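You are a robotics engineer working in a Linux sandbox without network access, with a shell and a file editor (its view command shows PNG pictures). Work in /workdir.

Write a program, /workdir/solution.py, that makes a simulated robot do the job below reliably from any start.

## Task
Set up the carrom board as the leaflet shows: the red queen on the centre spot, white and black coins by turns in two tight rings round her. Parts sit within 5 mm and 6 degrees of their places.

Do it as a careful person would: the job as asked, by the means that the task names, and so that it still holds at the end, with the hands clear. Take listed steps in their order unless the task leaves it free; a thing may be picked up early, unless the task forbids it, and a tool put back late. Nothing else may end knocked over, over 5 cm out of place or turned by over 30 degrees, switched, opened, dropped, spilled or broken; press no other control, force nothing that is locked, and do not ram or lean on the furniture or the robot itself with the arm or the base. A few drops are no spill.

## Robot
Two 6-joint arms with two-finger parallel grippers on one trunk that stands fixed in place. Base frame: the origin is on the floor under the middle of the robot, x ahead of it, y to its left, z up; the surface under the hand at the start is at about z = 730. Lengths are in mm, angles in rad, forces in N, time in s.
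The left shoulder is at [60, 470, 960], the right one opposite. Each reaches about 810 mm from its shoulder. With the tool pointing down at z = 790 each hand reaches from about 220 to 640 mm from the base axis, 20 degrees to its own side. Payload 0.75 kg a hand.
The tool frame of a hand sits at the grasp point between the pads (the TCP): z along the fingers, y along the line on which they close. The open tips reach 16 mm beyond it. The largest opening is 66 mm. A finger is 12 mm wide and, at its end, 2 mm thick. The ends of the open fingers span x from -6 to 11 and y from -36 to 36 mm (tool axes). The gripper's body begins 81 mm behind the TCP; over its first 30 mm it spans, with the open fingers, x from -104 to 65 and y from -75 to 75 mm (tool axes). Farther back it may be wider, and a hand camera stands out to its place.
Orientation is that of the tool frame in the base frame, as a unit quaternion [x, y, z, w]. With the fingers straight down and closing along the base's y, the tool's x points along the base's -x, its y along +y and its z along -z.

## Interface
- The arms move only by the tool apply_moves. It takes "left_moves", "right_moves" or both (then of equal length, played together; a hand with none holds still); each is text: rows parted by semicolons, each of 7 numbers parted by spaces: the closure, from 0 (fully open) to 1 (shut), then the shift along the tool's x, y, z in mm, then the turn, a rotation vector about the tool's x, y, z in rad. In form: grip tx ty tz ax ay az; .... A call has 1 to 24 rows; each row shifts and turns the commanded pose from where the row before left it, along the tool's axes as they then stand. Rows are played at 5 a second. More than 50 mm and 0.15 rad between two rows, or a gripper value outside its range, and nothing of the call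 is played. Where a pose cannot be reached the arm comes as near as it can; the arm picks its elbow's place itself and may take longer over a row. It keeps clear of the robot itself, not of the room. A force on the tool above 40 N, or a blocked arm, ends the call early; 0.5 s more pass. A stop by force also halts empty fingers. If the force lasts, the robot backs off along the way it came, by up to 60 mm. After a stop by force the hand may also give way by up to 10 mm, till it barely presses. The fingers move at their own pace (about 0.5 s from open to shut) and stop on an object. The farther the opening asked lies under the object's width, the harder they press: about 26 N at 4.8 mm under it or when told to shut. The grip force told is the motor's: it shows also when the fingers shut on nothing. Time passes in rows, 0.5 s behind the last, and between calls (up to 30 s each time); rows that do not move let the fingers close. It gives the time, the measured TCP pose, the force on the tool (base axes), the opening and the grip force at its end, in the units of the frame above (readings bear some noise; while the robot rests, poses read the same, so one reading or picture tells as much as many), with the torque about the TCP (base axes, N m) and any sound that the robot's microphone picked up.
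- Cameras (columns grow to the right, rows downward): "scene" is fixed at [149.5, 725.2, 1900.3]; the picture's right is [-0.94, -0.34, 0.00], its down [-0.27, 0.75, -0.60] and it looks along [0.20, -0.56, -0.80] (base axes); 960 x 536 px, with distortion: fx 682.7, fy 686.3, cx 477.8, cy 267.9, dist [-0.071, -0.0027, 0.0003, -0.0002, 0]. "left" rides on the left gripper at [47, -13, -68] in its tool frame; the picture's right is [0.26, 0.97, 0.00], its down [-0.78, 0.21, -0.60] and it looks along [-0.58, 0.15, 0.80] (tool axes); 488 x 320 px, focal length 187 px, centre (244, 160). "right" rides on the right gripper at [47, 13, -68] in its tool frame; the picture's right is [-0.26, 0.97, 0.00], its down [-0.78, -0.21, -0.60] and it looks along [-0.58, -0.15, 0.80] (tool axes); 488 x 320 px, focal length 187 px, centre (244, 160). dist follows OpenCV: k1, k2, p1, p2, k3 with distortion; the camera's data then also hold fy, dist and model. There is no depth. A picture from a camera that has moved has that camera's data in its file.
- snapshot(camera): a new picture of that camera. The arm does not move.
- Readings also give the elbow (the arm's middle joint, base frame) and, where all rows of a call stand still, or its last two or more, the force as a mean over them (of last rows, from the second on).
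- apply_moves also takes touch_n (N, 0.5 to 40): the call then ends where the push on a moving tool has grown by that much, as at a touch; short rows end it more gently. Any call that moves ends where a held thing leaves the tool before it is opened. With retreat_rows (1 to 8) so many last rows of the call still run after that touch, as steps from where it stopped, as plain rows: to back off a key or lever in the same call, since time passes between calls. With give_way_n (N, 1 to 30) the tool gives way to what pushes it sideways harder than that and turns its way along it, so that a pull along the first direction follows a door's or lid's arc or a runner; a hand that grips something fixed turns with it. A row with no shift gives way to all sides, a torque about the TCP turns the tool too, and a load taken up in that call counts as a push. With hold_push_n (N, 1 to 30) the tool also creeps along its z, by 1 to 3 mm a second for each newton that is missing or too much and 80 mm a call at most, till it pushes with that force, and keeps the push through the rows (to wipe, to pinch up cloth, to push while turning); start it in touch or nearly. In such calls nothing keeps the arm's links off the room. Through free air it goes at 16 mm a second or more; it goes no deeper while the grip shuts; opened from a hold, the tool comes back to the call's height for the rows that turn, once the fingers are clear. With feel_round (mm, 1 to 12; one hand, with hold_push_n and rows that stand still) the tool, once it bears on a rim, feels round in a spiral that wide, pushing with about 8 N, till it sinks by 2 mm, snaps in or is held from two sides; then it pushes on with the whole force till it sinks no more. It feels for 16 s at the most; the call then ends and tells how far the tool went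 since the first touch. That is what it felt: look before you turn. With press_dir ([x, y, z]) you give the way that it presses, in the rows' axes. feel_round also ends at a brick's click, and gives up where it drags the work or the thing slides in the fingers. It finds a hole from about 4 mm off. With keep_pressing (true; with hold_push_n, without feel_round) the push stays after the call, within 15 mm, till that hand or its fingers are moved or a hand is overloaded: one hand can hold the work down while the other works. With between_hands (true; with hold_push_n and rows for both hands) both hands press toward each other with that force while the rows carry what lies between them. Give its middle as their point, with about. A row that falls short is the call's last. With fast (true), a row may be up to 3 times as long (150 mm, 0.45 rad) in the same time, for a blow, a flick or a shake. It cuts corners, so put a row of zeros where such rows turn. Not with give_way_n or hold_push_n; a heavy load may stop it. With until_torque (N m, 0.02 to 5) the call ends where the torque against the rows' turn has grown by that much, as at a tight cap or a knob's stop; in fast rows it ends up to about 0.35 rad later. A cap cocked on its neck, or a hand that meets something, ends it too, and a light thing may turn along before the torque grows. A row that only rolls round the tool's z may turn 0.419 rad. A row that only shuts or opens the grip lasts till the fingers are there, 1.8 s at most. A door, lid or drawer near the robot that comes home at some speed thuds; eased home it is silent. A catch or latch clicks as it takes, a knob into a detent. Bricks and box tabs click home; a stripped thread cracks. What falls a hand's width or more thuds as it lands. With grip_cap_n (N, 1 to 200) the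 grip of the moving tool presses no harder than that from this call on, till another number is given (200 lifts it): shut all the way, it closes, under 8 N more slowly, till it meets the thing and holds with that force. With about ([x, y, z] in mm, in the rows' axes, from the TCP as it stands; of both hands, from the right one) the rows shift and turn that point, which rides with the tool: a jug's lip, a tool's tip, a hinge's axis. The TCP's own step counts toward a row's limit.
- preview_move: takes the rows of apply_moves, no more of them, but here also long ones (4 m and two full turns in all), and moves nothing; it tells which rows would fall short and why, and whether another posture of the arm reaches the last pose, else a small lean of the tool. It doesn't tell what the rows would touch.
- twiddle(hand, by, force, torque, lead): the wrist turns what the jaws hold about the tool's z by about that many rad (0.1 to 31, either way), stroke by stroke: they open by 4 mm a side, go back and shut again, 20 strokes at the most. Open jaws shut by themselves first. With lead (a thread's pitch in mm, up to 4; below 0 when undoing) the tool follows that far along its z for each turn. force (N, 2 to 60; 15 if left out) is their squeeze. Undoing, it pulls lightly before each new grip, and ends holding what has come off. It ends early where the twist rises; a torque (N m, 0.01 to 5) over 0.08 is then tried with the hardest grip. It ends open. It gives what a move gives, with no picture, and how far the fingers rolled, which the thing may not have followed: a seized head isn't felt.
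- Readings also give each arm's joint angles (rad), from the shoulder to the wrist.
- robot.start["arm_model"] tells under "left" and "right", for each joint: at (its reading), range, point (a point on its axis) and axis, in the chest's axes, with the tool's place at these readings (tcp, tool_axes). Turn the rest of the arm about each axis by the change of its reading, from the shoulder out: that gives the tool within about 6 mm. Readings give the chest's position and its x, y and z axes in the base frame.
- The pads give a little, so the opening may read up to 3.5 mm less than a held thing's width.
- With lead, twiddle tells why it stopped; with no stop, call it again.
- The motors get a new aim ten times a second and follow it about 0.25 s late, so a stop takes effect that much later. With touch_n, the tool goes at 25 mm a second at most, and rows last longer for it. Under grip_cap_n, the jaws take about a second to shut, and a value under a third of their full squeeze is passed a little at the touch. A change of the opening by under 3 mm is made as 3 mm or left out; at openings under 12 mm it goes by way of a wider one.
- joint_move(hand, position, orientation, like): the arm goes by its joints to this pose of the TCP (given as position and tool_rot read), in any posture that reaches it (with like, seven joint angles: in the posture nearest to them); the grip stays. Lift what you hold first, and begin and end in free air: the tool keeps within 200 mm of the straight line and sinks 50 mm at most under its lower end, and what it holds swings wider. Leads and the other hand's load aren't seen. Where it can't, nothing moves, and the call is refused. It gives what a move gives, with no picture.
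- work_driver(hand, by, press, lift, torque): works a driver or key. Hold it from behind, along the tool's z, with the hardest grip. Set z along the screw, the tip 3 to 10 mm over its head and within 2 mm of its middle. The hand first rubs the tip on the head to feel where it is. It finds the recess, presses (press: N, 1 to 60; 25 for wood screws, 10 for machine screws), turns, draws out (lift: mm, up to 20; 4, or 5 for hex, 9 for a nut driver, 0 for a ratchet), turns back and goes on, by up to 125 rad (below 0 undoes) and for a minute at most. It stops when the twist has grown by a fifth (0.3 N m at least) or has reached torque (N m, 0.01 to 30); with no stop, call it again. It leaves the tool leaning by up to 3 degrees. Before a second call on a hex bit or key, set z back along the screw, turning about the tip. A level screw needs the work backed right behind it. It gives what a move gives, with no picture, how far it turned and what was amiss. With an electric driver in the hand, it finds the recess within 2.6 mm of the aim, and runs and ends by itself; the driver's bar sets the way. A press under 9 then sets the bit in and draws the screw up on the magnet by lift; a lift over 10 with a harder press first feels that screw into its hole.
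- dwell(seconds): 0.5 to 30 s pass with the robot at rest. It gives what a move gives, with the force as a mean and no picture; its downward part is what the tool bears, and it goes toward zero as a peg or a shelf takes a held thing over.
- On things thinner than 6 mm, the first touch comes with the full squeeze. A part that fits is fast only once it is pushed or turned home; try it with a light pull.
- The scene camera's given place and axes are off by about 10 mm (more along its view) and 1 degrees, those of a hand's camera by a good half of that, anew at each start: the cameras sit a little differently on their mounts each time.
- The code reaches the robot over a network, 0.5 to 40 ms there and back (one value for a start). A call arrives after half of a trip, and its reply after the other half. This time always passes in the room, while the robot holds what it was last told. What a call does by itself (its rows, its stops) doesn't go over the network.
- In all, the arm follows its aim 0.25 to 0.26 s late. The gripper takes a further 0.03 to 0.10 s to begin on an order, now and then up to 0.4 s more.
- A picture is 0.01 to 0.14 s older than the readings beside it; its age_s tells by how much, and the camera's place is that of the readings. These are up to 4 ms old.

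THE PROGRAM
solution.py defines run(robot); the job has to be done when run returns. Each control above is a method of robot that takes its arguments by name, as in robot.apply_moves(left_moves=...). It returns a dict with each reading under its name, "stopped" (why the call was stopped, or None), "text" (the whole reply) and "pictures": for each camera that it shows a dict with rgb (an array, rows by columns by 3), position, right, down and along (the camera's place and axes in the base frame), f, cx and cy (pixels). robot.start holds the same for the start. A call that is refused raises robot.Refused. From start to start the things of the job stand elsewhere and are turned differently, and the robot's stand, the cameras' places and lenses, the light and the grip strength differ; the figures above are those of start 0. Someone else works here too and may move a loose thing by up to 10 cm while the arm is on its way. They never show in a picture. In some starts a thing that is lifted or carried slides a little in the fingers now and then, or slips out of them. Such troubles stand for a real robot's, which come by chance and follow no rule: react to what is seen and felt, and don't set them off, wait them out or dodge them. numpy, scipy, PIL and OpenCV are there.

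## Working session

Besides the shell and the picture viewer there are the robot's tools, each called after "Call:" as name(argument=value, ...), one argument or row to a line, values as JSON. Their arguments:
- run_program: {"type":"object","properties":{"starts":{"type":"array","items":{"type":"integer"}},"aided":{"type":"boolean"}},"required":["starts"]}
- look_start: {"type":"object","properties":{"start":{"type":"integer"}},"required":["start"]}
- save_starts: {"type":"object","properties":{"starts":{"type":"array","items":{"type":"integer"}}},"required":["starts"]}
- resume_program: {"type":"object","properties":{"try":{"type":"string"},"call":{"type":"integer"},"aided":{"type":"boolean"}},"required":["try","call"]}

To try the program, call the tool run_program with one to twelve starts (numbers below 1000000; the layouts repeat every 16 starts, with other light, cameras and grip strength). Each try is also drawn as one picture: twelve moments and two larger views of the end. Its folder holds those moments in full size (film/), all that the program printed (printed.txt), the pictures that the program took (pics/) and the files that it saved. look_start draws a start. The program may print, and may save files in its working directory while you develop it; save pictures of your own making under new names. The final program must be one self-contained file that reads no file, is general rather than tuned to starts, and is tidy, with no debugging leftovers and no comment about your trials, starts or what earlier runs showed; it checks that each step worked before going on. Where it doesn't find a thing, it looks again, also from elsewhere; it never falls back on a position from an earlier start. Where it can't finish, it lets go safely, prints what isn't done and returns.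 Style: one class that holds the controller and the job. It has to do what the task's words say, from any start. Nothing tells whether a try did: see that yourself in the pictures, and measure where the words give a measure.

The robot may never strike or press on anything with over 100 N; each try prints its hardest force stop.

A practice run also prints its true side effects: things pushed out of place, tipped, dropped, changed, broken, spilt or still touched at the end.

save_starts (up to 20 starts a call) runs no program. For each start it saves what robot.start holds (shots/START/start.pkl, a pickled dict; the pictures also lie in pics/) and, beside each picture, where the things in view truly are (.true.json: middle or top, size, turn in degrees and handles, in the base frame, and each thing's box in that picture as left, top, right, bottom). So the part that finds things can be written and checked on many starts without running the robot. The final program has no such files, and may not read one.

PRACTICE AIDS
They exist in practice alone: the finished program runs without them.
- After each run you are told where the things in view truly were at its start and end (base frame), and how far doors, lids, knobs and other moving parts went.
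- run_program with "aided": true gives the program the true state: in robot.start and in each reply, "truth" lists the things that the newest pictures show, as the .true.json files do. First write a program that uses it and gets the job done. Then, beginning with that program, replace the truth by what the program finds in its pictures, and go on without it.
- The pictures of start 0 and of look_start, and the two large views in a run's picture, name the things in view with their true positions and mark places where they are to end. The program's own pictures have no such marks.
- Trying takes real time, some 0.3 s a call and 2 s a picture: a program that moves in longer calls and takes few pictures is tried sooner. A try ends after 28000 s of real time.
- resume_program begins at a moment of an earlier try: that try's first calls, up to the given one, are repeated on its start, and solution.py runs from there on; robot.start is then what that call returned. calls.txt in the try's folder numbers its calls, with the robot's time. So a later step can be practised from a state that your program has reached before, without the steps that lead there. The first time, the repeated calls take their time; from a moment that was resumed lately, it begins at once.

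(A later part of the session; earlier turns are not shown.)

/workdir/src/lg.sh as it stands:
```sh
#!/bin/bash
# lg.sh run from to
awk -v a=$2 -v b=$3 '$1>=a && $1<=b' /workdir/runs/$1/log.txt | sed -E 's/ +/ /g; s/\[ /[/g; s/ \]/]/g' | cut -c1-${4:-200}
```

Call:
run_program(
  starts=[5,7,10,11,12,13],
)

```text
start 5: the program ran to its end; ended at 1322 s after 1061 calls; force stops 0; side effects: none; picture: runs/020_start5/film.png
truly, at the start (base frame, mm): carrom board middle [540.0, -89.0, 744.0], turned -89.0 degrees; red queen middle [559.0, 295.0, 740.0], turned -5.0 degrees; white carrom coin middle [353.0, 250.0, 740.0], turned -5.0 degrees; white carrom coin middle [403.0, 249.0, 740.0], turned -5.0 degrees; white carrom coin middle [456.0, 244.0, 740.0], turned -5.0 degrees; white carrom coin middle [503.0, 242.0, 740.0], turned -5.0 degrees; white carrom coin middle [556.0, 234.0, 740.0], turned -5.0 degrees; white carrom coin middle [359.0, 311.0, 740.0], turned -5.0 degrees; white carrom coin middle [411.0, 306.0, 740.0], turned -5.0 degrees; white carrom coin middle [459.0, 301.0, 740.0], turned -5.0 degrees; white carrom coin middle [510.0, 299.0, 740.0], turned -5.0 degrees; black carrom coin middle [324.0, -482.0, 740.0], turned -2.0 degrees; black carrom coin middle [379.0, -482.0, 740.0], turned -2.0 degrees; black carrom coin middle [429.0, -483.0, 740.0], turned -2.0 degrees; black carrom coin middle [477.0, -482.0, 740.0], turned -2.0 degrees; black carrom coin middle [526.0, -485.0, 740.0], turned -2.0 degrees
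truly, at the end (base frame, mm): carrom board middle [542.0, -87.0, 744.0], turned -89.0 degrees; red queen middle [542.0, -87.0, 748.0], turned 25.0 degrees; white carrom coin middle [481.0, -88.0, 748.0], turned -11.0 degrees; white carrom coin middle [573.0, -33.0, 748.0], turned -15.0 degrees; white carrom coin middle [574.0, -141.0, 748.0], turned -18.0 degrees; white carrom coin middle [573.0, -87.0, 748.0], turned -44.0 degrees; white carrom coin middle [511.0, -141.0, 748.0], turned -73.0 degrees; white carrom coin middle [527.0, -61.0, 748.0], turned -22.0 degrees; white carrom coin middle [510.0, -33.0, 748.0], turned -25.0 degrees; white carrom coin middle [603.0, -87.0, 748.0], turned -37.0 degrees; white carrom coin middle [527.0, -113.0, 748.0], turned -37.0 degrees; black carrom coin middle [557.0, -61.0, 748.0], turned 0.0 degrees; black carrom coin middle [496.0, -60.0, 748.0], turned -14.0 degrees; black carrom coin middle [496.0, -114.0, 748.0], turned -71.0 degrees; black carrom coin middle [588.0, -114.0, 748.0], turned 12.0 degrees; black carrom coin middle [588.0, -61.0, 748.0], turned -19.0 degrees
dropped at call 220
Beginning anew: the fingers did not get down round a black coin.
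Beginning anew: the fingers did not get down round a black coin.
Beginning anew: the fingers did not get down round a white coin.
Beginning anew: the fingers did not get down round a black coin.
Beginning anew: the fingers did not get down round a black coin.
Beginning anew: the fingers did not get down round a white coin.
The board is set up; no coin is more than 2.2 mm off.
calls 1061 real 893 err w1.0 b0.9 b1.1 b0.4 w0.6 w2.2 w0.3 w0.3 r0.9 b0.6 b0.8 b0.9 b0.8 w0.9 w0.0 w0.8 b0.8 b0.7 w1.3 | search49 search54 search220 search269 recover626 recover643 drag670 recover784 search909 recover927 recover945 recover1009

start 7: the program ran to its end; ended at 1226 s after 978 calls; force stops 0; side effects: none; picture: runs/020_start7/film.png
truly, at the start (base frame, mm): carrom board middle [538.0, -97.0, 744.0], turned -90.0 degrees; red queen middle [544.0, 307.0, 740.0], turned 2.0 degrees; white carrom coin middle [346.0, 236.0, 740.0], turned 2.0 degrees; white carrom coin middle [396.0, 242.0, 740.0], turned 2.0 degrees; white carrom coin middle [449.0, 243.0, 740.0], turned 2.0 degrees; white carrom coin middle [496.0, 247.0, 740.0], turned 2.0 degrees; white carrom coin middle [550.0, 247.0, 740.0], turned 2.0 degrees; white carrom coin middle [344.0, 297.0, 740.0], turned 2.0 degrees; white carrom coin middle [396.0, 299.0, 740.0], turned 2.0 degrees; white carrom coin middle [444.0, 300.0, 740.0], turned 2.0 degrees; white carrom coin middle [495.0, 305.0, 740.0], turned 2.0 degrees; black carrom coin middle [351.0, -490.0, 740.0], turned -1.0 degrees; black carrom coin middle [405.0, -488.0, 740.0], turned -1.0 degrees; black carrom coin middle [456.0, -489.0, 740.0], turned -1.0 degrees; black carrom coin middle [504.0, -487.0, 740.0], turned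 -1.0 degrees; black carrom coin middle [553.0, -490.0, 740.0], turned -1.0 degrees
truly, at the end (base frame, mm): carrom board middle [539.0, -96.0, 744.0], turned -90.0 degrees; red queen middle [540.0, -97.0, 748.0], turned 44.0 degrees; white carrom coin middle [525.0, -70.0, 748.0], turned -19.0 degrees; white carrom coin middle [571.0, -44.0, 748.0], turned -8.0 degrees; white carrom coin middle [507.0, -150.0, 748.0], turned 5.0 degrees; white carrom coin middle [477.0, -96.0, 748.0], turned -29.0 degrees; white carrom coin middle [601.0, -97.0, 748.0], turned 7.0 degrees; white carrom coin middle [569.0, -150.0, 748.0], turned -6.0 degrees; white carrom coin middle [523.0, -122.0, 748.0], turned -9.0 degrees; white carrom coin middle [570.0, -95.0, 748.0], turned -37.0 degrees; white carrom coin middle [508.0, -42.0, 748.0], turned -38.0 degrees; black carrom coin middle [492.0, -123.0, 748.0], turned -23.0 degrees; black carrom coin middle [554.0, -69.0, 748.0], turned 7.0 degrees; black carrom coin middle [509.0, -95.0, 748.0], turned 18.0 degrees; black carrom coin middle [585.0, -122.0, 748.0], turned 14.0 degrees; black carrom coin middle [493.0, -68.0, 748.0], turned 33.0 degrees
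a white coin is no longer where it was seen
dropped at call 210
Beginning anew: a black coin is no longer where it was seen.
The board is set up; no coin is more than 2.1 mm off.
calls 978 real 825 err w2.1 b1.3 b0.8 b0.9 w1.3 w1.0 w1.8 w1.2 r1.2 b0.6 b1.5 b1.1 b0.9 w0.6 w0.8 w1.0 b0.7 b1.6 w1.5 | search49 search54 search210 search261 recover355 search841 search879

start 10: the program ran to its end; ended at 1252 s after 1005 calls; force stops 0; side effects: none; picture: runs/020_start10/film.png
truly, at the start (base frame, mm): carrom board middle [538.0, -97.0, 744.0], turned -90.0 degrees; red queen middle [545.0, 291.0, 740.0], turned 1.0 degrees; white carrom coin middle [344.0, 225.0, 740.0], turned 1.0 degrees; white carrom coin middle [395.0, 230.0, 740.0], turned 1.0 degrees; white carrom coin middle [447.0, 230.0, 740.0], turned 1.0 degrees; white carrom coin middle [495.0, 232.0, 740.0], turned 1.0 degrees; white carrom coin middle [548.0, 230.0, 740.0], turned 1.0 degrees; white carrom coin middle [345.0, 287.0, 740.0], turned 1.0 degrees; white carrom coin middle [396.0, 287.0, 740.0], turned 1.0 degrees; white carrom coin middle [445.0, 287.0, 740.0], turned 1.0 degrees; white carrom coin middle [496.0, 290.0, 740.0], turned 1.0 degrees; black carrom coin middle [329.0, -533.0, 740.0], turned 7.0 degrees; black carrom coin middle [383.0, -524.0, 740.0], turned 7.0 degrees; black carrom coin middle [433.0, -518.0, 740.0], turned 7.0 degrees; black carrom coin middle [480.0, -510.0, 740.0], turned 7.0 degrees; black carrom coin middle [530.0, -506.0, 740.0], turned 7.0 degrees
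truly, at the end (base frame, mm): carrom board middle [539.0, -95.0, 744.0], turned -90.0 degrees; red queen middle [540.0, -94.0, 748.0], turned 154.0 degrees; white carrom coin middle [508.0, -149.0, 748.0], turned -39.0 degrees; white carrom coin middle [571.0, -150.0, 748.0], turned -5.0 degrees; white carrom coin middle [478.0, -95.0, 748.0], turned -6.0 degrees; white carrom coin middle [524.0, -69.0, 748.0], turned -42.0 degrees; white carrom coin middle [569.0, -42.0, 748.0], turned -60.0 degrees; white carrom coin middle [524.0, -122.0, 748.0], turned -6.0 degrees; white carrom coin middle [570.0, -95.0, 748.0], turned -22.0 degrees; white carrom coin middle [508.0, -43.0, 748.0], turned -40.0 degrees; white carrom coin middle [601.0, -95.0, 748.0], turned -12.0 degrees; black carrom coin middle [555.0, -121.0, 748.0], turned 9.0 degrees; black carrom coin middle [494.0, -69.0, 748.0], turned 22.0 degrees; black carrom coin middle [493.0, -122.0, 748.0], turned 26.0 degrees; black carrom coin middle [539.0, -42.0, 748.0], turned 22.0 degrees; black carrom coin middle [586.0, -123.0, 748.0], turned -7.0 degrees
the fingers did not get down round a red coin
the fingers did not get down round a black coin
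dropped at call 214
Beginning anew: the fingers did not get down round a white coin.
Beginning anew: the fingers did not get down round a white coin.
Beginning anew: a white coin is no longer where it was seen.
The board is set up; no coin is more than 1.7 mm off.
calls 1005 real 859 err w1.0 b0.9 b0.3 b1.0 w0.4 w0.9 w0.4 w0.4 r1.7 b1.6 b0.7 b0.9 b1.1 w0.2 w0.5 w1.2 b0.6 b0.2 w1.0 | search49 search52 search214 search230 search251 recover494 drag727 recover898 recover907 search912

start 11: the program ran to its end; ended at 1183 s after 965 calls; force stops 0; side effects: none; picture: runs/020_start11/film.png
truly, at the start (base frame, mm): carrom board middle [538.0, -147.0, 744.0], turned -90.0 degrees; red queen middle [532.0, 255.0, 740.0], turned -8.0 degrees; white carrom coin middle [324.0, 220.0, 740.0], turned -8.0 degrees; white carrom coin middle [374.0, 217.0, 740.0], turned -8.0 degrees; white carrom coin middle [427.0, 209.0, 740.0], turned -8.0 degrees; white carrom coin middle [474.0, 204.0, 740.0], turned -8.0 degrees; white carrom coin middle [526.0, 194.0, 740.0], turned -8.0 degrees; white carrom coin middle [333.0, 280.0, 740.0], turned -8.0 degrees; white carrom coin middle [385.0, 273.0, 740.0], turned -8.0 degrees; white carrom coin middle [432.0, 266.0, 740.0], turned -8.0 degrees; white carrom coin middle [483.0, 262.0, 740.0], turned -8.0 degrees; black carrom coin middle [340.0, -553.0, 740.0], turned 1.0 degrees; black carrom coin middle [394.0, -550.0, 740.0], turned 1.0 degrees; black carrom coin middle [444.0, -549.0, 740.0], turned 1.0 degrees; black carrom coin middle [492.0, -546.0, 740.0], turned 1.0 degrees; black carrom coin middle [541.0, -547.0, 740.0], turned 1.0 degrees
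truly, at the end (base frame, mm): carrom board middle [538.0, -147.0, 744.0], turned -90.0 degrees; red queen middle [539.0, -146.0, 748.0], turned 28.0 degrees; white carrom coin middle [524.0, -173.0, 748.0], turned -15.0 degrees; white carrom coin middle [508.0, -200.0, 748.0], turned -39.0 degrees; white carrom coin middle [570.0, -94.0, 748.0], turned -38.0 degrees; white carrom coin middle [523.0, -120.0, 748.0], turned -39.0 degrees; white carrom coin middle [477.0, -146.0, 748.0], turned -18.0 degrees; white carrom coin middle [570.0, -200.0, 748.0], turned -14.0 degrees; white carrom coin middle [570.0, -146.0, 748.0], turned -24.0 degrees; white carrom coin middle [508.0, -93.0, 748.0], turned -41.0 degrees; white carrom coin middle [600.0, -148.0, 748.0], turned -41.0 degrees; black carrom coin middle [493.0, -174.0, 748.0], turned 12.0 degrees; black carrom coin middle [539.0, -200.0, 748.0], turned -37.0 degrees; black carrom coin middle [539.0, -93.0, 748.0], turned 28.0 degrees; black carrom coin middle [585.0, -173.0, 748.0], turned 31.0 degrees; black carrom coin middle [585.0, -120.0, 748.0], turned 38.0 degrees
a white coin is no longer where it was seen
dropped at call 214
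Beginning anew: the fingers did not get down round a black coin.
The board is set up; no coin is more than 1.6 mm off.
calls 965 real 787 err w0.3 b0.3 b0.9 b0.4 w0.7 w0.7 w1.4 w0.3 r1.1 b0.3 b1.6 b0.1 b0.1 w1.0 w0.5 w0.7 b1.3 b0.3 w0.4 | search49 search52 search214 search261 drag604 drag662 search712 recover728

start 12: the program ran to its end; ended at 1262 s after 1014 calls; force stops 0; side effects: none; picture: runs/020_start12/film.png
truly, at the start (base frame, mm): carrom board middle [539.0, -99.0, 744.0], turned -92.0 degrees; red queen middle [556.0, 311.0, 740.0], turned -4.0 degrees; white carrom coin middle [351.0, 262.0, 740.0], turned -4.0 degrees; white carrom coin middle [401.0, 263.0, 740.0], turned -4.0 degrees; white carrom coin middle [454.0, 258.0, 740.0], turned -4.0 degrees; white carrom coin middle [501.0, 257.0, 740.0], turned -4.0 degrees; white carrom coin middle [555.0, 250.0, 740.0], turned -4.0 degrees; white carrom coin middle [356.0, 323.0, 740.0], turned -4.0 degrees; white carrom coin middle [408.0, 320.0, 740.0], turned -4.0 degrees; white carrom coin middle [456.0, 315.0, 740.0], turned -4.0 degrees; white carrom coin middle [507.0, 315.0, 740.0], turned -4.0 degrees; black carrom coin middle [353.0, -524.0, 740.0], turned 4.0 degrees; black carrom coin middle [407.0, -518.0, 740.0], turned 4.0 degrees; black carrom coin middle [457.0, -514.0, 740.0], turned 4.0 degrees; black carrom coin middle [505.0, -508.0, 740.0], turned 4.0 degrees; black carrom coin middle [554.0, -507.0, 740.0], turned 4.0 degrees
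truly, at the end (base frame, mm): carrom board middle [542.0, -95.0, 744.0], turned -92.0 degrees; red queen middle [542.0, -95.0, 748.0], turned 22.0 degrees; white carrom coin middle [573.0, -43.0, 748.0], turned -46.0 degrees; white carrom coin middle [480.0, -92.0, 748.0], turned -12.0 degrees; white carrom coin middle [511.0, -146.0, 748.0], turned 6.0 degrees; white carrom coin middle [527.0, -67.0, 748.0], turned -41.0 degrees; white carrom coin middle [526.0, -121.0, 748.0], turned -11.0 degrees; white carrom coin middle [573.0, -97.0, 748.0], turned -29.0 degrees; white carrom coin middle [513.0, -41.0, 748.0], turned -41.0 degrees; white carrom coin middle [572.0, -149.0, 748.0], turned -25.0 degrees; black carrom coin middle [496.0, -66.0, 748.0], turned 18.0 degrees; black carrom coin middle [511.0, -94.0, 748.0], turned -55.0 degrees; black carrom coin middle [558.0, -70.0, 748.0], turned 21.0 degrees; black carrom coin middle [543.0, -41.0, 748.0], turned 28.0 degrees; black carrom coin middle [587.0, -123.0, 748.0], turned 139.0 degrees; black carrom coin middle [540.0, -148.0, 748.0], turned -23.0 degrees
a white coin is no longer where it was seen
dropped at call 214
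Beginning anew: the left arm: stopped in row 11 (left hand): the held thing left the tool; the commanded pose is now the measured one.
Beginning anew: the fingers did not get down round a black coin.
Beginning anew: a white coin is no longer where it was seen.
The board is set up; no coin is more than 1.7 mm off.
calls 1014 real 849 err w1.5 b1.5 b0.8 b0.9 w0.2 w0.3 w0.3 w1.2 r0.5 b0.5 b0.4 b0.1 b0.4 w0.8 w1.3 w1.7 b1.0 b0.7 w1.6 | search49 search54 search214 search263 recover284 recover622 drag705 recover803 search808 search936

start 13: the program ran to its end; ended at 1434 s after 1155 calls; force stops 2, the hardest at 41 N; side effects: none; picture: runs/020_start13/film.png
truly, at the start (base frame, mm): carrom board middle [538.0, -97.0, 744.0], turned -90.0 degrees; red queen middle [542.0, 298.0, 740.0], turned -9.0 degrees; white carrom coin middle [333.0, 267.0, 740.0], turned -9.0 degrees; white carrom coin middle [384.0, 263.0, 740.0], turned -9.0 degrees; white carrom coin middle [436.0, 254.0, 740.0], turned -9.0 degrees; white carrom coin middle [483.0, 249.0, 740.0], turned -9.0 degrees; white carrom coin middle [535.0, 238.0, 740.0], turned -9.0 degrees; white carrom coin middle [344.0, 327.0, 740.0], turned -9.0 degrees; white carrom coin middle [395.0, 319.0, 740.0], turned -9.0 degrees; white carrom coin middle [442.0, 311.0, 740.0], turned -9.0 degrees; white carrom coin middle [493.0, 306.0, 740.0], turned -9.0 degrees; black carrom coin middle [357.0, -496.0, 740.0], turned 5.0 degrees; black carrom coin middle [411.0, -489.0, 740.0], turned 5.0 degrees; black carrom coin middle [460.0, -485.0, 740.0], turned 5.0 degrees; black carrom coin middle [508.0, -479.0, 740.0], turned 5.0 degrees; black carrom coin middle [558.0, -476.0,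 740.0], turned 5.0 degrees
truly, at the end (base frame, mm): carrom board middle [541.0, -92.0, 744.0], turned -90.0 degrees; red queen middle [542.0, -92.0, 748.0], turned 35.0 degrees; white carrom coin middle [602.0, -92.0, 748.0], turned -23.0 degrees; white carrom coin middle [511.0, -146.0, 748.0], turned -13.0 degrees; white carrom coin middle [571.0, -146.0, 748.0], turned -6.0 degrees; white carrom coin middle [525.0, -65.0, 748.0], turned -38.0 degrees; white carrom coin middle [527.0, -119.0, 748.0], turned 106.0 degrees; white carrom coin middle [479.0, -93.0, 748.0], turned -27.0 degrees; white carrom coin middle [572.0, -92.0, 748.0], turned -30.0 degrees; white carrom coin middle [510.0, -39.0, 748.0], turned -38.0 degrees; white carrom coin middle [573.0, -38.0, 748.0], turned -51.0 degrees; black carrom coin middle [587.0, -119.0, 748.0], turned 11.0 degrees; black carrom coin middle [495.0, -65.0, 748.0], turned -27.0 degrees; black carrom coin middle [541.0, -38.0, 748.0], turned 14.0 degrees; black carrom coin middle [587.0, -65.0, 748.0], turned 23.0 degrees; black carrom coin middle [541.0, -146.0, 748.0], turned -40.0 degrees
dropped at call 216
Beginning anew: the fingers did not get down round a black coin.
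Beginning anew: a black coin is no longer where it was seen.
Beginning anew: a black coin is no longer where it was seen.
Beginning anew: the fingers did not get down round a black coin.
Beginning anew: the fingers did not get down round a white coin.
Beginning anew: the left arm: stopped in row 1 (left hand): the force on the tool passed its limit at 41 N (the readings are from after the stop); the commanded pose is now the measured one.
Beginning anew: the left arm: stopped in row 24 (left hand): the held thing left the tool; the commanded pose is now the measured one.
Beginning anew: the right arm: stopped in row 3 (right hand): the force on the tool passed its limit at 40 N (the readings are from after the stop); the commanded pose is now the measured one.
Beginning anew: the fingers missed a black coin.
Beginning anew: the fingers did not get down round a black coin.
The board is set up; no coin is more than 2.1 mm off.
calls 1155 real 955 err w1.1 b0.5 b1.0 b0.9 w0.3 w0.9 w0.4 w1.6 r1.1 b0.7 b0.6 b0.8 b0.2 w1.0 w1.6 w1.5 b2.1 b0.6 w0.4 | search49 search52 search216 search240 search290 recover646 recover674 recover704 recover722 drag727 drag781 recover840 recover855 recover910 recover989 recover1041 recover1059 drag1088
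```

```bash
cd /workdir/src && for s in 5 7 10 11 12 13; do echo == $s; grep -E "PICK.* up |STOP|RECOVER" ../runs/020_start$s/log.txt | sed -E 's/ +/ /g' | cut -c1-130 | grep -v RECOVER; done; ./lg.sh 020_start13 826 842 170;  ./lg.sh 020_start13 975 991 170
```

```text
== 5
342 PICK right black [-166.6 -276.4 -8. ] [ 72.1 18.9] up t 428.0 281
868 PICK left white [ 1.8 209. 0. ] [-90.7 18.9] up t 1078.0 727
== 7
337 PICK right black [ 16.2 -414.7 -8. ] [ 67.4 18.9] up t 405.4 263
680 PICK right black [ -0.3 -209. 0. ] [ 91.3 18.9] up t 839.7 559
934 PICK left white [ 1.6 209. 0. ] [-90.6 18.9] up t 1165.9 785
== 10
757 PICK left white [ -0.6 209. 0. ] [-91.2 18.9] up t 928.7 635
962 PICK left white [-69.7 263.2 -8. ] [-86.3 18.9] up t 1192.5 819
== 11
921 PICK left white [-140.4 209. 0. ] [-91.3 18.9] up t 1124.7 749
== 12
284 STOP the left arm: stopped in row 11 (left hand): the held thing left the tool; the commanded p [-25.1 189.4 26.1]
966 PICK left white [ 3.1 209. 0. ] [-88.2 18.9] up t 1196.8 805
== 13
845 PICK left white [-217. 450.1 -8. ] [-60.2 18.9] up t 1035.3 690
855 STOP the left arm: stopped in row 1 (left hand): the force on the tool passed its limit at 41 N [-216. 453.4 -3.1]
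910 STOP the left arm: stopped in row 24 (left hand): the held thing left the tool; the commanded p [-117.2 131.8 9.3]
939 PICK left white [ 0.7 209. 0. ] [-91.1 18.9] up t 1163.6 780
989 STOP the right arm: stopped in row 3 (right hand): the force on the tool passed its limit at 40 [-202. -431. -3.3]
826 drive r 6 goal [-13.2 -21.2 90.] err [-1.4 2.2 -0.4] dq [93 -87 -57 -64 15 141] lag [1 -53 -11 0 1 5]
827 look 1 heel [-13.9 -19.4 89.7] [59.9 18.9] corr [0.7 -0.5 0.1]
827 seen w61.5,-0.0,-0(1.0) w31.4,0.1,0(1.0) w-16.2,28.1,-0(1.0) w-31.5,53.8,-0(0.9) b45.8,-26.2,-0(0.9) b46.2,27.2,-0(0.9) b15.1,27.5,0(0.8) b-30.7,0.9,-0(0.8) b-46.4,27
827 STATE w1.3 b0.5 b1.2 b0.9 w0.1 w0.9 w0.6 w1.6 r0.8 b0.6 b0.7 b0.9 b0.1 - - - - - - | loose bbwww
827 PICK left white [-189.8 428.4 -9.5] [-70.9 18.9] t 1015.0 676
828 drive r 11 goal [-70. -260. 90.] err [-0.8 1.1 -0.5] dq [-452 -423 741 210 -208 -606] lag [-3 -39 -1 2 9 -2]
829 drive l 15 goal [-194.9 443. 20.5] err [0.5 0.3 1.9] dq [-175 -59 528 568 -381 -766] lag [3 9 -1 18 -7 -17]
830 look 0 heel [-194.4 443.3 22.4] [-69.5 21.1] corr [0. 0. 0.]
830 coin [-189. 429.5 -9.9] rel [14.9 0.2 -32.3] sup 0.95
831 drive l 4 goal [-192.4 439.4 1.1] err [2.2 -0.8 1.1] dq [11 95 -48 0 0 0] lag [5 4 -13 -4 -2 5]
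832 look 0 heel [-190.2 438.6 2.2] [-70. 19.9] corr [0. 0. 0.]
832 coin [-189. 428.3 -8.3] rel [10.1 -2.3 -10.5] sup 0.77
833 drive l 3 goal [-191.1 434.4 -9.3] err [3.2 -3.1 4.2] dq [14 49 -24 0 0 0] lag [-2 15 -13 -18 -1 2]
834 look 0 heel [-187.8 431.2 -5.1] [-70.2 19.7] corr [0. 0. 0.]
834 coin [-188.7 428.2 -7.9] rel [2.5 -1.8 -2.9] sup 0.78
835 drive l 1 goal [-190.3 432.9 -8.9] err [0.6 -0.8 2.8] dq [-3 12 1 0 0 0] lag [-10 19 2 3 -4 -29]
836 look 0 heel [-189.7 432.1 -6.1] [-69.7 19.3] corr [0. 0. 0.]
836 coin [-189.7 429.3 -9.9] rel [2.7 -0.9 -3.8] sup 0.63
837 drive l 1 goal [-191.3 434. -10.9] err [5.3 -2.2 4.2] dq [-4 17 -3 0 0 0] lag [-10 19 -3 10 -8 -35]
838 look 0 heel [-186. 431.7 -6.7] [-69.6 19.4] corr [0. 0. 0.]
838 coin [-188.9 428.7 -9.1] rel [1.8 -3.8 -2.4] sup 0.67
839 drive l 1 goal [-190.4 433.2 -10.1] err [0.8 2.4 -0.7] dq [-1 8 6 0 0 0] lag [-4 12 1 14 -4 -10]
840 look 0 heel [-189.7 435.7 -10.8] [-70.8 18.8] corr [0. 0. 0.]
840 coin [-189.6 435.9 -8.6] rel [-0.2 0.2 2.2] sup 0.65
840 RECOVER
841 drive l 8 goal [-189.7 435.7 42.] err [1.5 0.6 1.3] dq [0 -219 93 0 0 0] lag [2 -25 -1 7 -2 -3]
842 drive l 6 goal [-194.2 460.3 110.] err [0.9 0.4 2.8] dq [-93 -173 -143 -490 425 358] lag [0 -19 -13 0 -2 1]
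975 drive r 5 goal [14.8 -81.1 0.] err [1.2 -4.5 -3.] dq [29 3 0 0 -125 0] lag [12 -28 8 -11 -9 5]
976 look 1 heel [15.9 -86.3 -2.8] [59.4 17.6] corr [-0.1 -0.7 0.2]
976 coin [29. -64.1 0.2] rel [25.8 0. 3.] sup 0.77
977 drive r 3 goal [16.5 -77.7 -1.8] err [0.9 -0.8 -0.6] dq [15 0 0 0 -24 0] lag [11 -36 10 -15 -10 12]
978 look 1 heel [17.1 -79.3 -2.7] [59.9 18.5] corr [-0.3 -0.8 -0.2]
978 coin [30.5 -57.2 0.1] rel [25.8 -0.5 2.8] sup 0.60
979 drive r 2 goal [17.2 -75.8 -2.3] err [0.9 1.1 -0.8] dq [6 0 0 0 -9 0] lag [7 -38 10 -10 -2 10]
980 look 1 heel [17.8 -75.2 -3.1] [60.3 19.] corr [-0.3 -0.5 0.]
980 coin [30.8 -53.2 0.1] rel [25.6 -0.4 3.2] sup 0.57
981 drive r 8 goal [5.4 -96.9 26.9] err [-6.5 -2.6 -16.1] dq [-36 -64 0 0 168 0] lag [-3 -86 4 -10 8 6]
982 drive r 7 goal [-13.2 -21.2 90.] err [-2.2 -0.1 -11.3] dq [158 -118 -51 -94 2 213] lag [4 -41 -9 -16 7 11]
983 look 1 heel [-15.6 -21.5 78.8] [59.6 18.2] corr [-0.3 -0.1 0.1]
983 seen w-16.2,28.2,-0(1.0) w31.4,0.2,0(1.0) w61.4,0.2,-0(0.9) w-31.5,53.8,-0(0.9) w-16.1,-26.9,-0(0.9) b45.9,-25.9,-0(0.8) b-30.7,0.9,-0(0.8) b-46.4,27.2,-0(0.8) b15.2,
983 STATE w1.3 b0.6 b1.0 b0.9 w0.3 w0.8 w0.6 w1.7 r1.5 b0.8 b0.6 b0.9 b0.2 w0.7 w1.3 w1.3 - - - | loose bbww
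983 PICK right black [-199.4 -421.8 -11.5] [85.4 18.9] t 1218.9 819
985 drive r 33 goal [-200.6 -437.3 18.5] err [1.2 -3.2 -5.9] dq [-1053 -465 1148 373 -297 -1868] lag [-3 -40 10 23 13 -20]
986 look 0 heel [-199.5 -440.5 12.6] [83.8 16.7] corr [0. 0. 0.]
986 coin [-201.7 -421.8 -9.9] rel [18.3 4.2 -22.5] sup 0.72
987 drive r 2 goal [-202.5 -432.3 1.1] err [-0.8 1. -3.3] dq [22 46 -10 0 0 0] lag [-2 -36 -5 19 20 -17]
988 look 0 heel [-203.4 -431.2 -2.2] [85. 17.2] corr [0. 0. 0.]
988 coin [-202. -421.9 -9.9] rel [9.4 -0.6 -7.7] sup 0.74
989 STOP the right arm: stopped in row 3 (right hand): the force on the tool passed its limit at 40 [-202. -431. -3.3]
989 RECOVER
```

```bash
cd /workdir/src && ./lg.sh 020_start13 843 912 150 | grep -v seen | head -70; python3 pic.py 020_start13 mo 830 834 840 848 850 854 986 988 903
```

```text
843 look 0 heel [-193.3 460.7 112.8] [-77.3 19.1] corr [0. 0. 0.]
844 drive r 11 goal [-13.2 -21.2 90.] err [-1.3 0.6 -3.3] dq [449 428 -745 -221 209 616] lag [1 -7 -20 1 11 0]
845 look 1 heel [-14. -21.1 86.9] [59.8 18.8] corr [0.5 -0.5 0.2]
845 STATE w1.2 b0.4 b1.1 b0.8 w0.1 w0.9 w0.6 w1.7 r0.7 b0.7 b0.6 b0.9 b0.2 - - - - - - | loose bbwww
845 PICK left white [-217. 450.1 -8.] [-60.2 18.9] up t 1035.3 690
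846 drive r 10 goal [-70. -260. 90.] err [-0. 1. -0.6] dq [-452 -423 731 215 -197 -608] lag [-2 -42 2 1 7 1]
847 drive l 17 goal [-237.1 485.2 37.] err [1. 0.7 1.6] dq [-14 64 385 827 -528 -541] lag [7 9 2 38 -9 -37]
848 look 0 heel [-236.1 485.9 38.6] [-54.4 23.3] corr [0. 0. 0.]
848 coin [-220.2 455.1 -8.] rel [34.4 -5. -46.6] sup 0.00
849 drive l 18 goal [-222.9 459.8 24.] err [0.7 0.8 1.1] dq [87 116 -86 44 -3 -50] lag [6 9 1 32 -7 -32]
850 look 0 heel [-222.2 460.7 25.1] [-59.6 22.4] corr [0. 0. 0.]
851 drive l 5 goal [-221.9 458.1 3.] err [2.9 -1.4 0.9] dq [9 107 -47 0 0 0] lag [3 5 -13 -18 0 17]
852 look 0 heel [-219. 456.7 3.9] [-60.2 20.4] corr [0. 0. 0.]
853 drive l 3 goal [-221.2 456.9 -9.] err [0.7 -0.1 2.2] dq [1 56 -21 0 0 0] lag [3 14 -17 -16 0 21]
854 look 0 heel [-220.5 456.8 -6.8] [-60.6 19.2] corr [0. 0. 0.]
855 STOP the left arm: stopped in row 1 (left hand): the force on the tool passed its limit at 41 N [-216. 453.4 -3.1]
855 RECOVER
858 drive l 6 goal [-219.3 478.2 110.] err [1.3 -1.7 1.] dq [-309 -409 471 78 74 -496] lag [-5 -26 5 3 0 -6]
859 look 0 heel [-217.9 476.5 111.] [-79.4 19.2] corr [0. 0. 0.]
860 drive r 11 goal [-13.2 -21.2 90.] err [-2.5 1.3 -10.6] dq [450 423 -738 -219 202 615] lag [2 -26 -11 -8 6 5]
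861 look 1 heel [-16. -19.4 79.4] [59.8 18.3] corr [-0.3 0.5 -0.]
861 STATE w1.2 b0.5 b1.1 b0.8 w0.1 w0.8 w0.6 w1.7 r0.6 b0.6 b0.6 b0.8 b0.2 - - - - - - | loose bbwwww
861 PICK left white [-171.9 400.2 -5.7] [-78.4 18.9] t 1058.9 703
862 drive r 10 goal [-70. -260. 90.] err [-1.9 1.6 -8.] dq [-452 -441 739 204 -203 -606] lag [-7 -60 3 6 10 -2]
863 drive l 10 goal [-175. 415.4 24.3] err [-0.4 0.1 -1.5] dq [191 377 -83 305 -368 -143] lag [4 0 -1 0 -4 2]
864 look 0 heel [-175.4 415.5 22.8] [-77. 20.7] corr [0. 0. 0.]
864 coin [-173.1 397.7 -9.7] rel [17.9 -1.8 -32.5] sup 0.78
865 drive l 4 goal [-175.2 408. 1.3] err [1.3 -0.6 -0.9] dq [21 89 -47 0 0 0] lag [1 -1 -7 10 0 -10]
866 look 0 heel [-173.9 407.4 0.4] [-78.2 19.1] corr [0. 0. 0.]
866 coin [-173.5 396.6 -8.5] rel [10.7 -1.8 -8.9] sup 0.75
867 drive l 2 goal [-174.8 403. -9.5] err [0.7 -0.1 -1.] dq [13 39 -21 0 0 0] lag [3 -2 -8 6 0 -3]
868 look 0 heel [-174.1 402.9 -10.5] [-79.1 18.6] corr [0. 0. 0.]
868 coin [-173.7 396.3 -7.7] rel [6.6 -0.8 2.8] sup 0.87
869 opening l 0.0 28.5 32.4
870 drive l 8 goal [-175.3 406.1 12.] err [0.5 0.7 -1.3] dq [-10 -89 46 0 0 0] lag [-1 -34 2 -4 0 4]
870 ASIDE left
872 drive l 24 goal [-138.3 103.2 10.] err [-1.7 0.2 -5.2] dq [563 512 -1053 -579 375 1203] lag [0 -8 -8 4 0 -2]
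873 look 1 heel [-139.6 103.3 5.2] [-75.5 17.] corr [0.4 -0.2 0.4]
874 drive l 2 goal [-136.5 96.5 0.] err [0.6 0.5 -0.7] dq [6 13 0 0 -49 0] lag [4 -3 -6 1 0 -1]
875 opening l 44.0 43.5 0.0
876 drive l 8 goal [-139.8 105.9 34.7] err [0.4 -0.1 -3.2] dq [-13 -72 0 0 114 0] lag [-5 -50 -6 3 9 -1]
877 look 1 heel [-139.6 105.7 31.6] [-75.8 17.1] corr [-0.2 -0.1 0.]
877 coin [-135.4 91.6 0.1] rel [14.6 0.6 -31.5] sup 0.90
877 PICK right white [-135.4 91.6 0.1] [76.1 18.9] t 1081.4 716
878 drive l 10 goal [-110. 350. 90.] err [-0.8 -0.9 -1.2] dq [-462 -499 688 176 -131 -543] lag [-6 -38 1 6 3 -4]
879 drive r 14 goal [-139.1 76.6 30.1] err [-3.2 0.4 -8.] dq [719 467 -635 -172 90 553] lag [2 -21 -14 -6 9 10]
880 look 1 heel [-142.8 76.8 21.1] [76.4 16.9] corr [-0.5 -0.2 -1.]
880 coin [-135.2 91.3 0.2] rel [15.9 -4. -20.9] sup 0.97
881 drive r 3 goal [-137.7 81.1 11.2] err [0.9 0.3 -6.5] dq [1 22 0 0 -53 0] lag [3 -27 -2 -15 2 13]
882 look 1 heel [-137.1 81.4 4.9] [76.1 18.2] corr [-0.2 0.1 0.2]
882 coin [-135.1 91.9 0.3] rel [10.6 0.6 -4.6] sup 0.78
883 drive r 2 goal [-136.7 85.6 -0.7] err [0.5 0.7 -1.1] dq [6 13 0 0 -30 0] lag [3 -21 -2 -15 2 13]
884 look 1 heel [-136. 85.8 -2.] [76.1 19.1] corr [0.2 -0.5 -0.2]
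884 coin [-135. 91.7 0.4] rel [5.9 0.5 2.5] sup 0.87
885 opening r 0.0 28.5 33.2
886 drive r 8 goal [-137.2 83. 12.] err [-0.8 -3.2 -8.4] dq [-6 -31 0 0 50 0] lag [-4 -66 -2 -5 7 8]
886 LAY [-15.4 -26.7 0.]
887 drive r 15 goal [-32.7 -56.6 10.] err [-2.1 -0.8 -7.] dq [-316 -69 115 25 -39 -57] lag [3 -21 -15 -5 9 4]
888 look 1 heel [-34.5 -57. 3.3] [60. 17.2] corr [0.2 0.4 0.3]
889 drive r 3 goal [-29.2 -50.5 0.] err [-0.7 0.4 -0.9] dq [9 10 0 0 -51 0] lag [2 -19 -3 -1 -11 -1]
890 opening r 44.0 44.5 0.0
891 drive r 3 goal [-41.1 -69.7 1.5] err [-0.5 1.6 -2.7] dq [-30 -18 0 0 120 0] lag [-6 -58 -1 -8 11 13]
892 look 1 heel [-41.2 -67.9 -0.8] [60. 15.] corr [0.4 0.2 0.3]
892 coin [-26.9 -44.9 0.2] rel [27.1 -0.9 1.] sup 0.90
893 drive r 1 goal [-41.2 -67.9 -0.8] err [-0. -0.8 -0.4] dq [0 0 0 0 0 0] lag [-2 -23 -1 -3 4 2]
894 drive r 4 goal [-30.1 -52.1 0.] err [1.7 -1. -3.] dq [23 5 0 0 -95 0] lag [5 -19 -1 -4 4 2]
895 look 1 heel [-28.9 -53.5 -2.3] [59.7 18.5] corr [-0.5 -0.4 0.7]
895 coin [-16. -31.2 0.2] rel [25.7 0.1 2.5] sup 0.75
896 drive r 3 goal [-28.6 -49.5 -1.7] err [-2.3 1.3 -0.8] dq [7 0 0 0 -12 0] lag [3 -25 -1 -10 -10 7]
897 look 1 heel [-31.1 -48.9 -2.4] [60.2 18.8] corr [-0.2 -0.8 0.1]
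```

View /workdir/tmp/a.png

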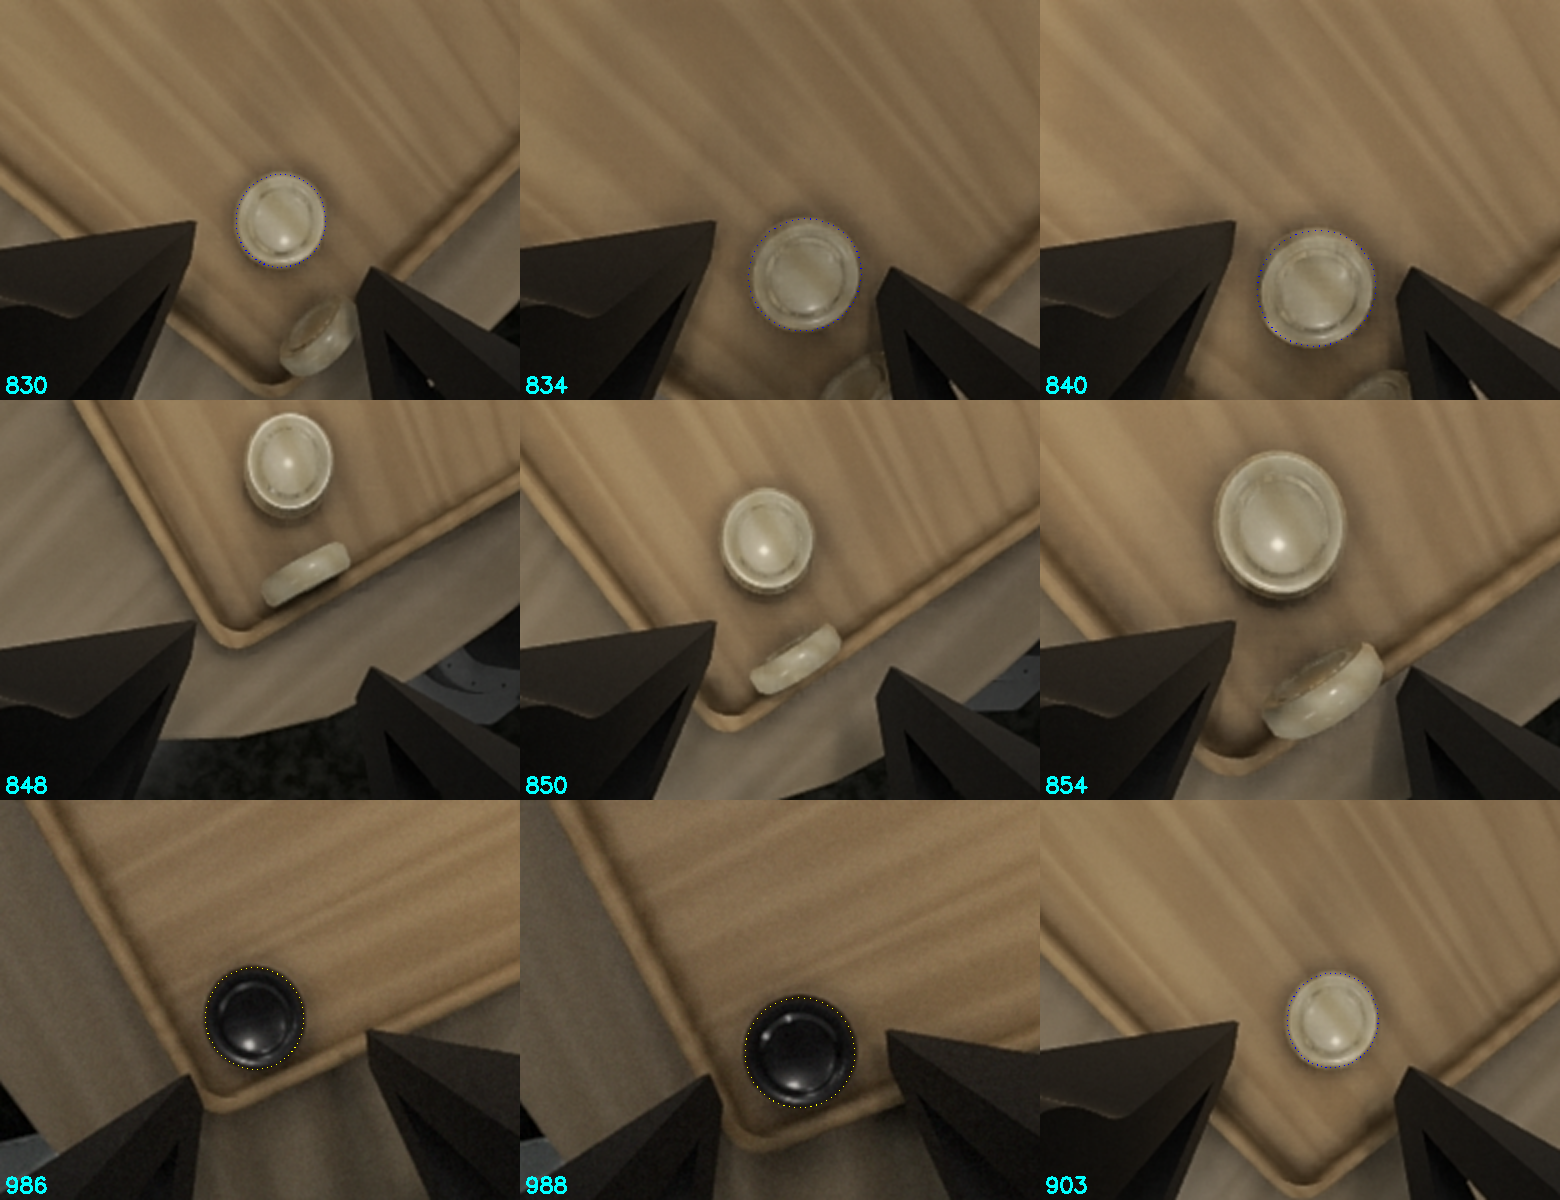

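```bash
cd /workdir/src && cat > t18.py <<'EOF'
import sys,re
for run in sys.argv[1:]:
    L=[re.sub(r' +',' ',l.strip()).replace('[ ','[') for l in open(f'/workdir/runs/{run}/log.txt')]
    cur=None;out=[]
    for l in L:
        if ' PICK ' in l or ' DRAG ' in l or ' LAY ' in l or 'ASIDE' in l or 'SEARCH' in l or 'DROPPED' in l:
            if cur and (cur['n']>4 or not cur['ok']): out.append(cur)
            cur=dict(h=l[:60],n=0,ok=False,last='') if ' PICK ' in l else None
        elif cur and not cur['ok']:
            if ' coin [' in l: cur['n']+=1;cur['last']=l.split('rel')[1]
            if 'opening' in l: cur['ok']=24<float(l.split()[4])<31.5;cur['last']+=' w'+l.split()[4]
    print('==',run)
    for c in out: print(c['h'],c['n'],'OK' if c['ok'] else 'FAIL',c['last'])
EOF
python3 t18.py 020_start{5,7,10,11,12,13} 018_start{6,8,0,1,3,4}
```

```text
== 020_start5
570 PICK left red [-175.6 271.2 -13.8] [-84.4 18.9] t 730.1  6 OK  [3.4 -1.7 -2.7] sup 0.92 w28.6
614 PICK right black [-17. -432.5 -8. ] [29.1 18.9] t 782.8  6 FAIL  [3.2 5.7 -5.1] sup 0.76
631 PICK right black [-19.2 -422.5 -9.3] [30.3 18.9] t 802.0 6 FAIL  [4.2 5.1 -5.1] sup 0.72
771 PICK left white [-203.9 351. -8.8] [-87.4 18.9] t 956.0  6 FAIL  [4.4 -3.7 -4.6] sup 0.75
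915 PICK right black [-71.2 -265.8 -13.4] [78.7 18.9] t 1140 6 FAIL  [3.5 3.9 -5.5] sup 0.39
932 PICK right black [-159.6 -267. -13.1] [77.8 18.9] t 1157 6 FAIL  [3.5 5.2 -5.2] sup 0.38
996 PICK left white [-202. 350.9 -8.1] [-91.8 18.9] t 1237.8 6 FAIL  [3.6 -3.8 -4.1] sup 0.92
1014 PICK left white [-201.3 346.4 -7.6] [-51. 18.9] t 1257. 6 OK  [1.8 -1.6 -1.2] sup 0.67 w28.3
== 020_start7
73 PICK left white [-188.1 331.9 -8.7] [-83.4 18.9] t 73.8 4 0 FAIL 
564 PICK left red [-176.3 267.2 -16.2] [-84.5 18.9] t 699.6  6 OK  [3.7 -2.2 -2.1] sup 0.83 w28.4
884 PICK right black [-160.8 -266.3 -14.7] [77. 18.9] t 1106 5 OK  [4.8 1.8 -1. ] sup 0.45 w28.7
== 020_start10
121 PICK left red [11.6 390.8 -15.3] [-51.4 18.9] t 138.5 87 6 FAIL  [11.5 -4.6 -4.6] sup 0.62
200 PICK right black [-156.9 -428.9 -10.8] [44.1 18.9] t 238 6 FAIL  [2.1 5.8 -6.9] sup 0.71
481 PICK left white [-71.9 264.9 -8.2] [-81.8 18.9] t 594.9  6 FAIL  [3.8 -4.3 -7.5] sup 0.00
583 PICK right black [-130. -453.9 -6.9] [82.3 18.9] t 718.1 5 OK  [6.1 0.9 -1. ] sup 0.78 w28.6
885 PICK left white [-71.9 264.9 -8.2] [-90.9 18.9] t 1089.4 6 FAIL  [6.2 -4.4 -6.9] sup 0.00
904 PICK left white [-71.9 264.9 -8.2] [-81.7 18.9] t 1108.7 0 FAIL 
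== 020_start11
73 PICK left white [-207.8 368.6 -10.3] [-92.8 18.9] t 75.3  0 FAIL 
115 PICK left red [2.7 405.8 -12.7] [-55.5 18.9] t 134.4 82 6 OK  [3.7 -2. -2.3] sup 0.96 w28.7
529 PICK left red [-175. 272.6 -18.3] [-85. 18.9] t 673.2 42 6 OK  [4. -2.5 -3.4] sup 0.84 w28.5
575 PICK right black [-185.2 -415.5 -9.3] [36.6 18.9] t 725. 6 OK  [5.5 3.7 -1.1] sup 0.68 w28.5
716 PICK right black [-166.5 -276.5 -17.3] [62.3 18.9] t 866 6 FAIL  [2.7 4.9 -4.5] sup 0.38
== 020_start12
112 PICK left white [2.4 350.8 -5.4] [-48.3 18.9] t 125.9 79 0 FAIL 
115 PICK left red [1.9 412.8 -10.5] [-46.6 18.9] t 131.4 81 6 OK  [3.4 -1.6 -2.2] sup 0.94 w28.4
564 PICK left red [-171.6 271.5 -12.1] [-80.5 18.9] t 717.8  6 OK  [4.8 -2.5 -1.8] sup 0.79 w28.6
609 PICK right black [-131.2 -331.1 -8.6] [64.7 18.9] t 771. 6 FAIL  [4.4 3.3 -4. ] sup 0.49
800 PICK left white [-285.2 377.9 -7.9] [-96.8 18.9] t 997.4 0 FAIL 
817 PICK left white [-140. 207.7 0. ] [-88.3 18.9] t 1024.5  6 OK  [4.6 -2. -2.2] sup 0.67 w28.8
862 PICK left white [-25.8 207. 0. ] [-76.1 18.9] t 1074.3 7 6 OK  [3.1 -1.4 -3.1] sup 0.75 w28.6
== 020_start13
407 PICK left white [-68.4 273.1 -12.9] [-67.1 18.9] t 509.5 6 OK  [3.2 -0.6 -1. ] sup 0.80 w28.5
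634 PICK right black [-68.3 -295.9 -7.6] [55.8 18.9] t 797.0 6 FAIL  [4.1 4. -4.2] sup 0.51
651 PICK right black [-173.8 -276.8 -8.4] [71.9 18.9] t 815. 6 FAIL  [3.1 3.3 -0.5] sup 0.46 w7.2
701 PICK right black [-184.3 -423.2 -10.5] [49. 18.9] t 875. 0 FAIL 
709 PICK right black [-198.9 -422.3 -11. ] [53.2 18.9] t 893 6 FAIL  [4.3 7.1 -7.2] sup 0.62
827 PICK left white [-189.8 428.4 -9.5] [-70.9 18.9] t 1015. 6 FAIL  [-0.2 0.2 2.2] sup 0.65
845 PICK left white [-217. 450.1 -8. ] [-60.2 18.9] up t 103 1 FAIL  [34.4 -5. -46.6] sup 0.00
983 PICK right black [-199.4 -421.8 -11.5] [85.4 18.9] t 121 2 FAIL  [9.4 -0.6 -7.7] sup 0.74
995 PICK right black [-66.6 -294.4 -7.9] [88.1 18.9] t 1240. 5 OK  [4.9 -1.6 -0.2] sup 0.74 w28.5
1026 PICK right black [-203. -420.2 -11.4] [53.5 18.9] t 127 6 FAIL  [4. 6.4 -5.9] sup 0.62 w0.0 w44.0
1046 PICK right black [-174. -417.1 -11.2] [50.4 18.9] t 130 6 FAIL  [3.1 5.9 -6.3] sup 0.29
== 018_start6
== 018_start8
== 018_start0
== 018_start1
123 PICK right red [0.3 -0.6 -0. ] [55.5 18.9] t 139.4 79 1 FAIL  [15.5 -0.7 -30.5] sup 0.55
347 PICK left red [5. 405.1 -11. ] [-50.6 18.9] t 421.2 247 6 OK  [4.9 -2.2 -2.3] sup 0.88 w28.5
== 018_start3
329 PICK left red [17.3 394.8 -10.3] [-51.1 18.9] t 412.5 24 6 OK  [3.4 -1.8 -2.4] sup 0.83 w28.6
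373 PICK right black [-107.2 -325.1 -9.8] [56.7 18.9] t 467. 5 OK  [4.6 2.4 0.9] sup 0.67 w28.5
424 PICK right black [-159.7 -323.2 -10.2] [58.2 18.9] t 530 6 OK  [5.5 2.7 0.7] sup 0.36 w28.5
== 018_start4
100 PICK right black [3.8 -409.1 -15.1] [31.2 18.9] t 107.6  6 FAIL  [4.6 1.3 -2.3] sup 0.36 w0.0
118 PICK right black [-49.6 -411.1 -14.6] [34.9 18.9] t 127. 5 OK  [7.3 -2.3 7.9] sup 0.36 w28.4
147 PICK right black [-58.4 -352.9 -15.1] [42.7 18.9] t 159. 5 OK  [3.6 1.4 -1.1] sup 0.71 w28.4
542 PICK right black [-151.7 -372.5 -14.1] [53.7 18.9] t 669 5 OK  [4.3 -1.1 -0.5] sup 0.48 w28.3
570 PICK right black [-194.7 -442.6 -15.1] [48.9 18.9] t 702 5 OK  [3.3 -1. -1.5] sup 0.63 w28.6
733 PICK right black [-199.2 -383.2 -14.7] [56.1 18.9] t 904 5 OK  [4.7 2.3 -1.7] sup 0.38 w28.4
764 PICK right black [5.6 -413.9 -10.3] [90.4 18.9] t 941.7  0 FAIL 
785 PICK right black [12.4 -418.9 -11.7] [89.9 18.9] t 969.4 5 OK  [5.7 3.1 -0.8] sup 0.68 w28.6
```

```bash
cd /workdir && python3 -c "
import cv2
im=cv2.imread('runs/020_start12/film.png');print(im.shape)
h=im.shape[0];cv2.imwrite('tmp/a.png',im[int(h*0.55):])"; ls runs/020_start12 runs/020_start12/film; cat start0/pics/000_scene.true.json 2>/dev/null | head -c 1500; ls start0 start0/pics
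```

```text
(1000, 1280, 3)
runs/020_start12:
calls.txt
film
film.png
log.txt
pics
printed.txt
solution.py
views.pkl

runs/020_start12/film:
00_0s.png
01_39s.png
02_90s.png
03_129s.png
04_206s.png
05_290s.png
06_451s.png
07_620s.png
08_764s.png
09_894s.png
10_1102s.png
11_1262s.png
start0:
pics

start0/pics:
000_left.json
000_left.png
000_right.json
000_right.png
000_scene.json
000_scene.png
```

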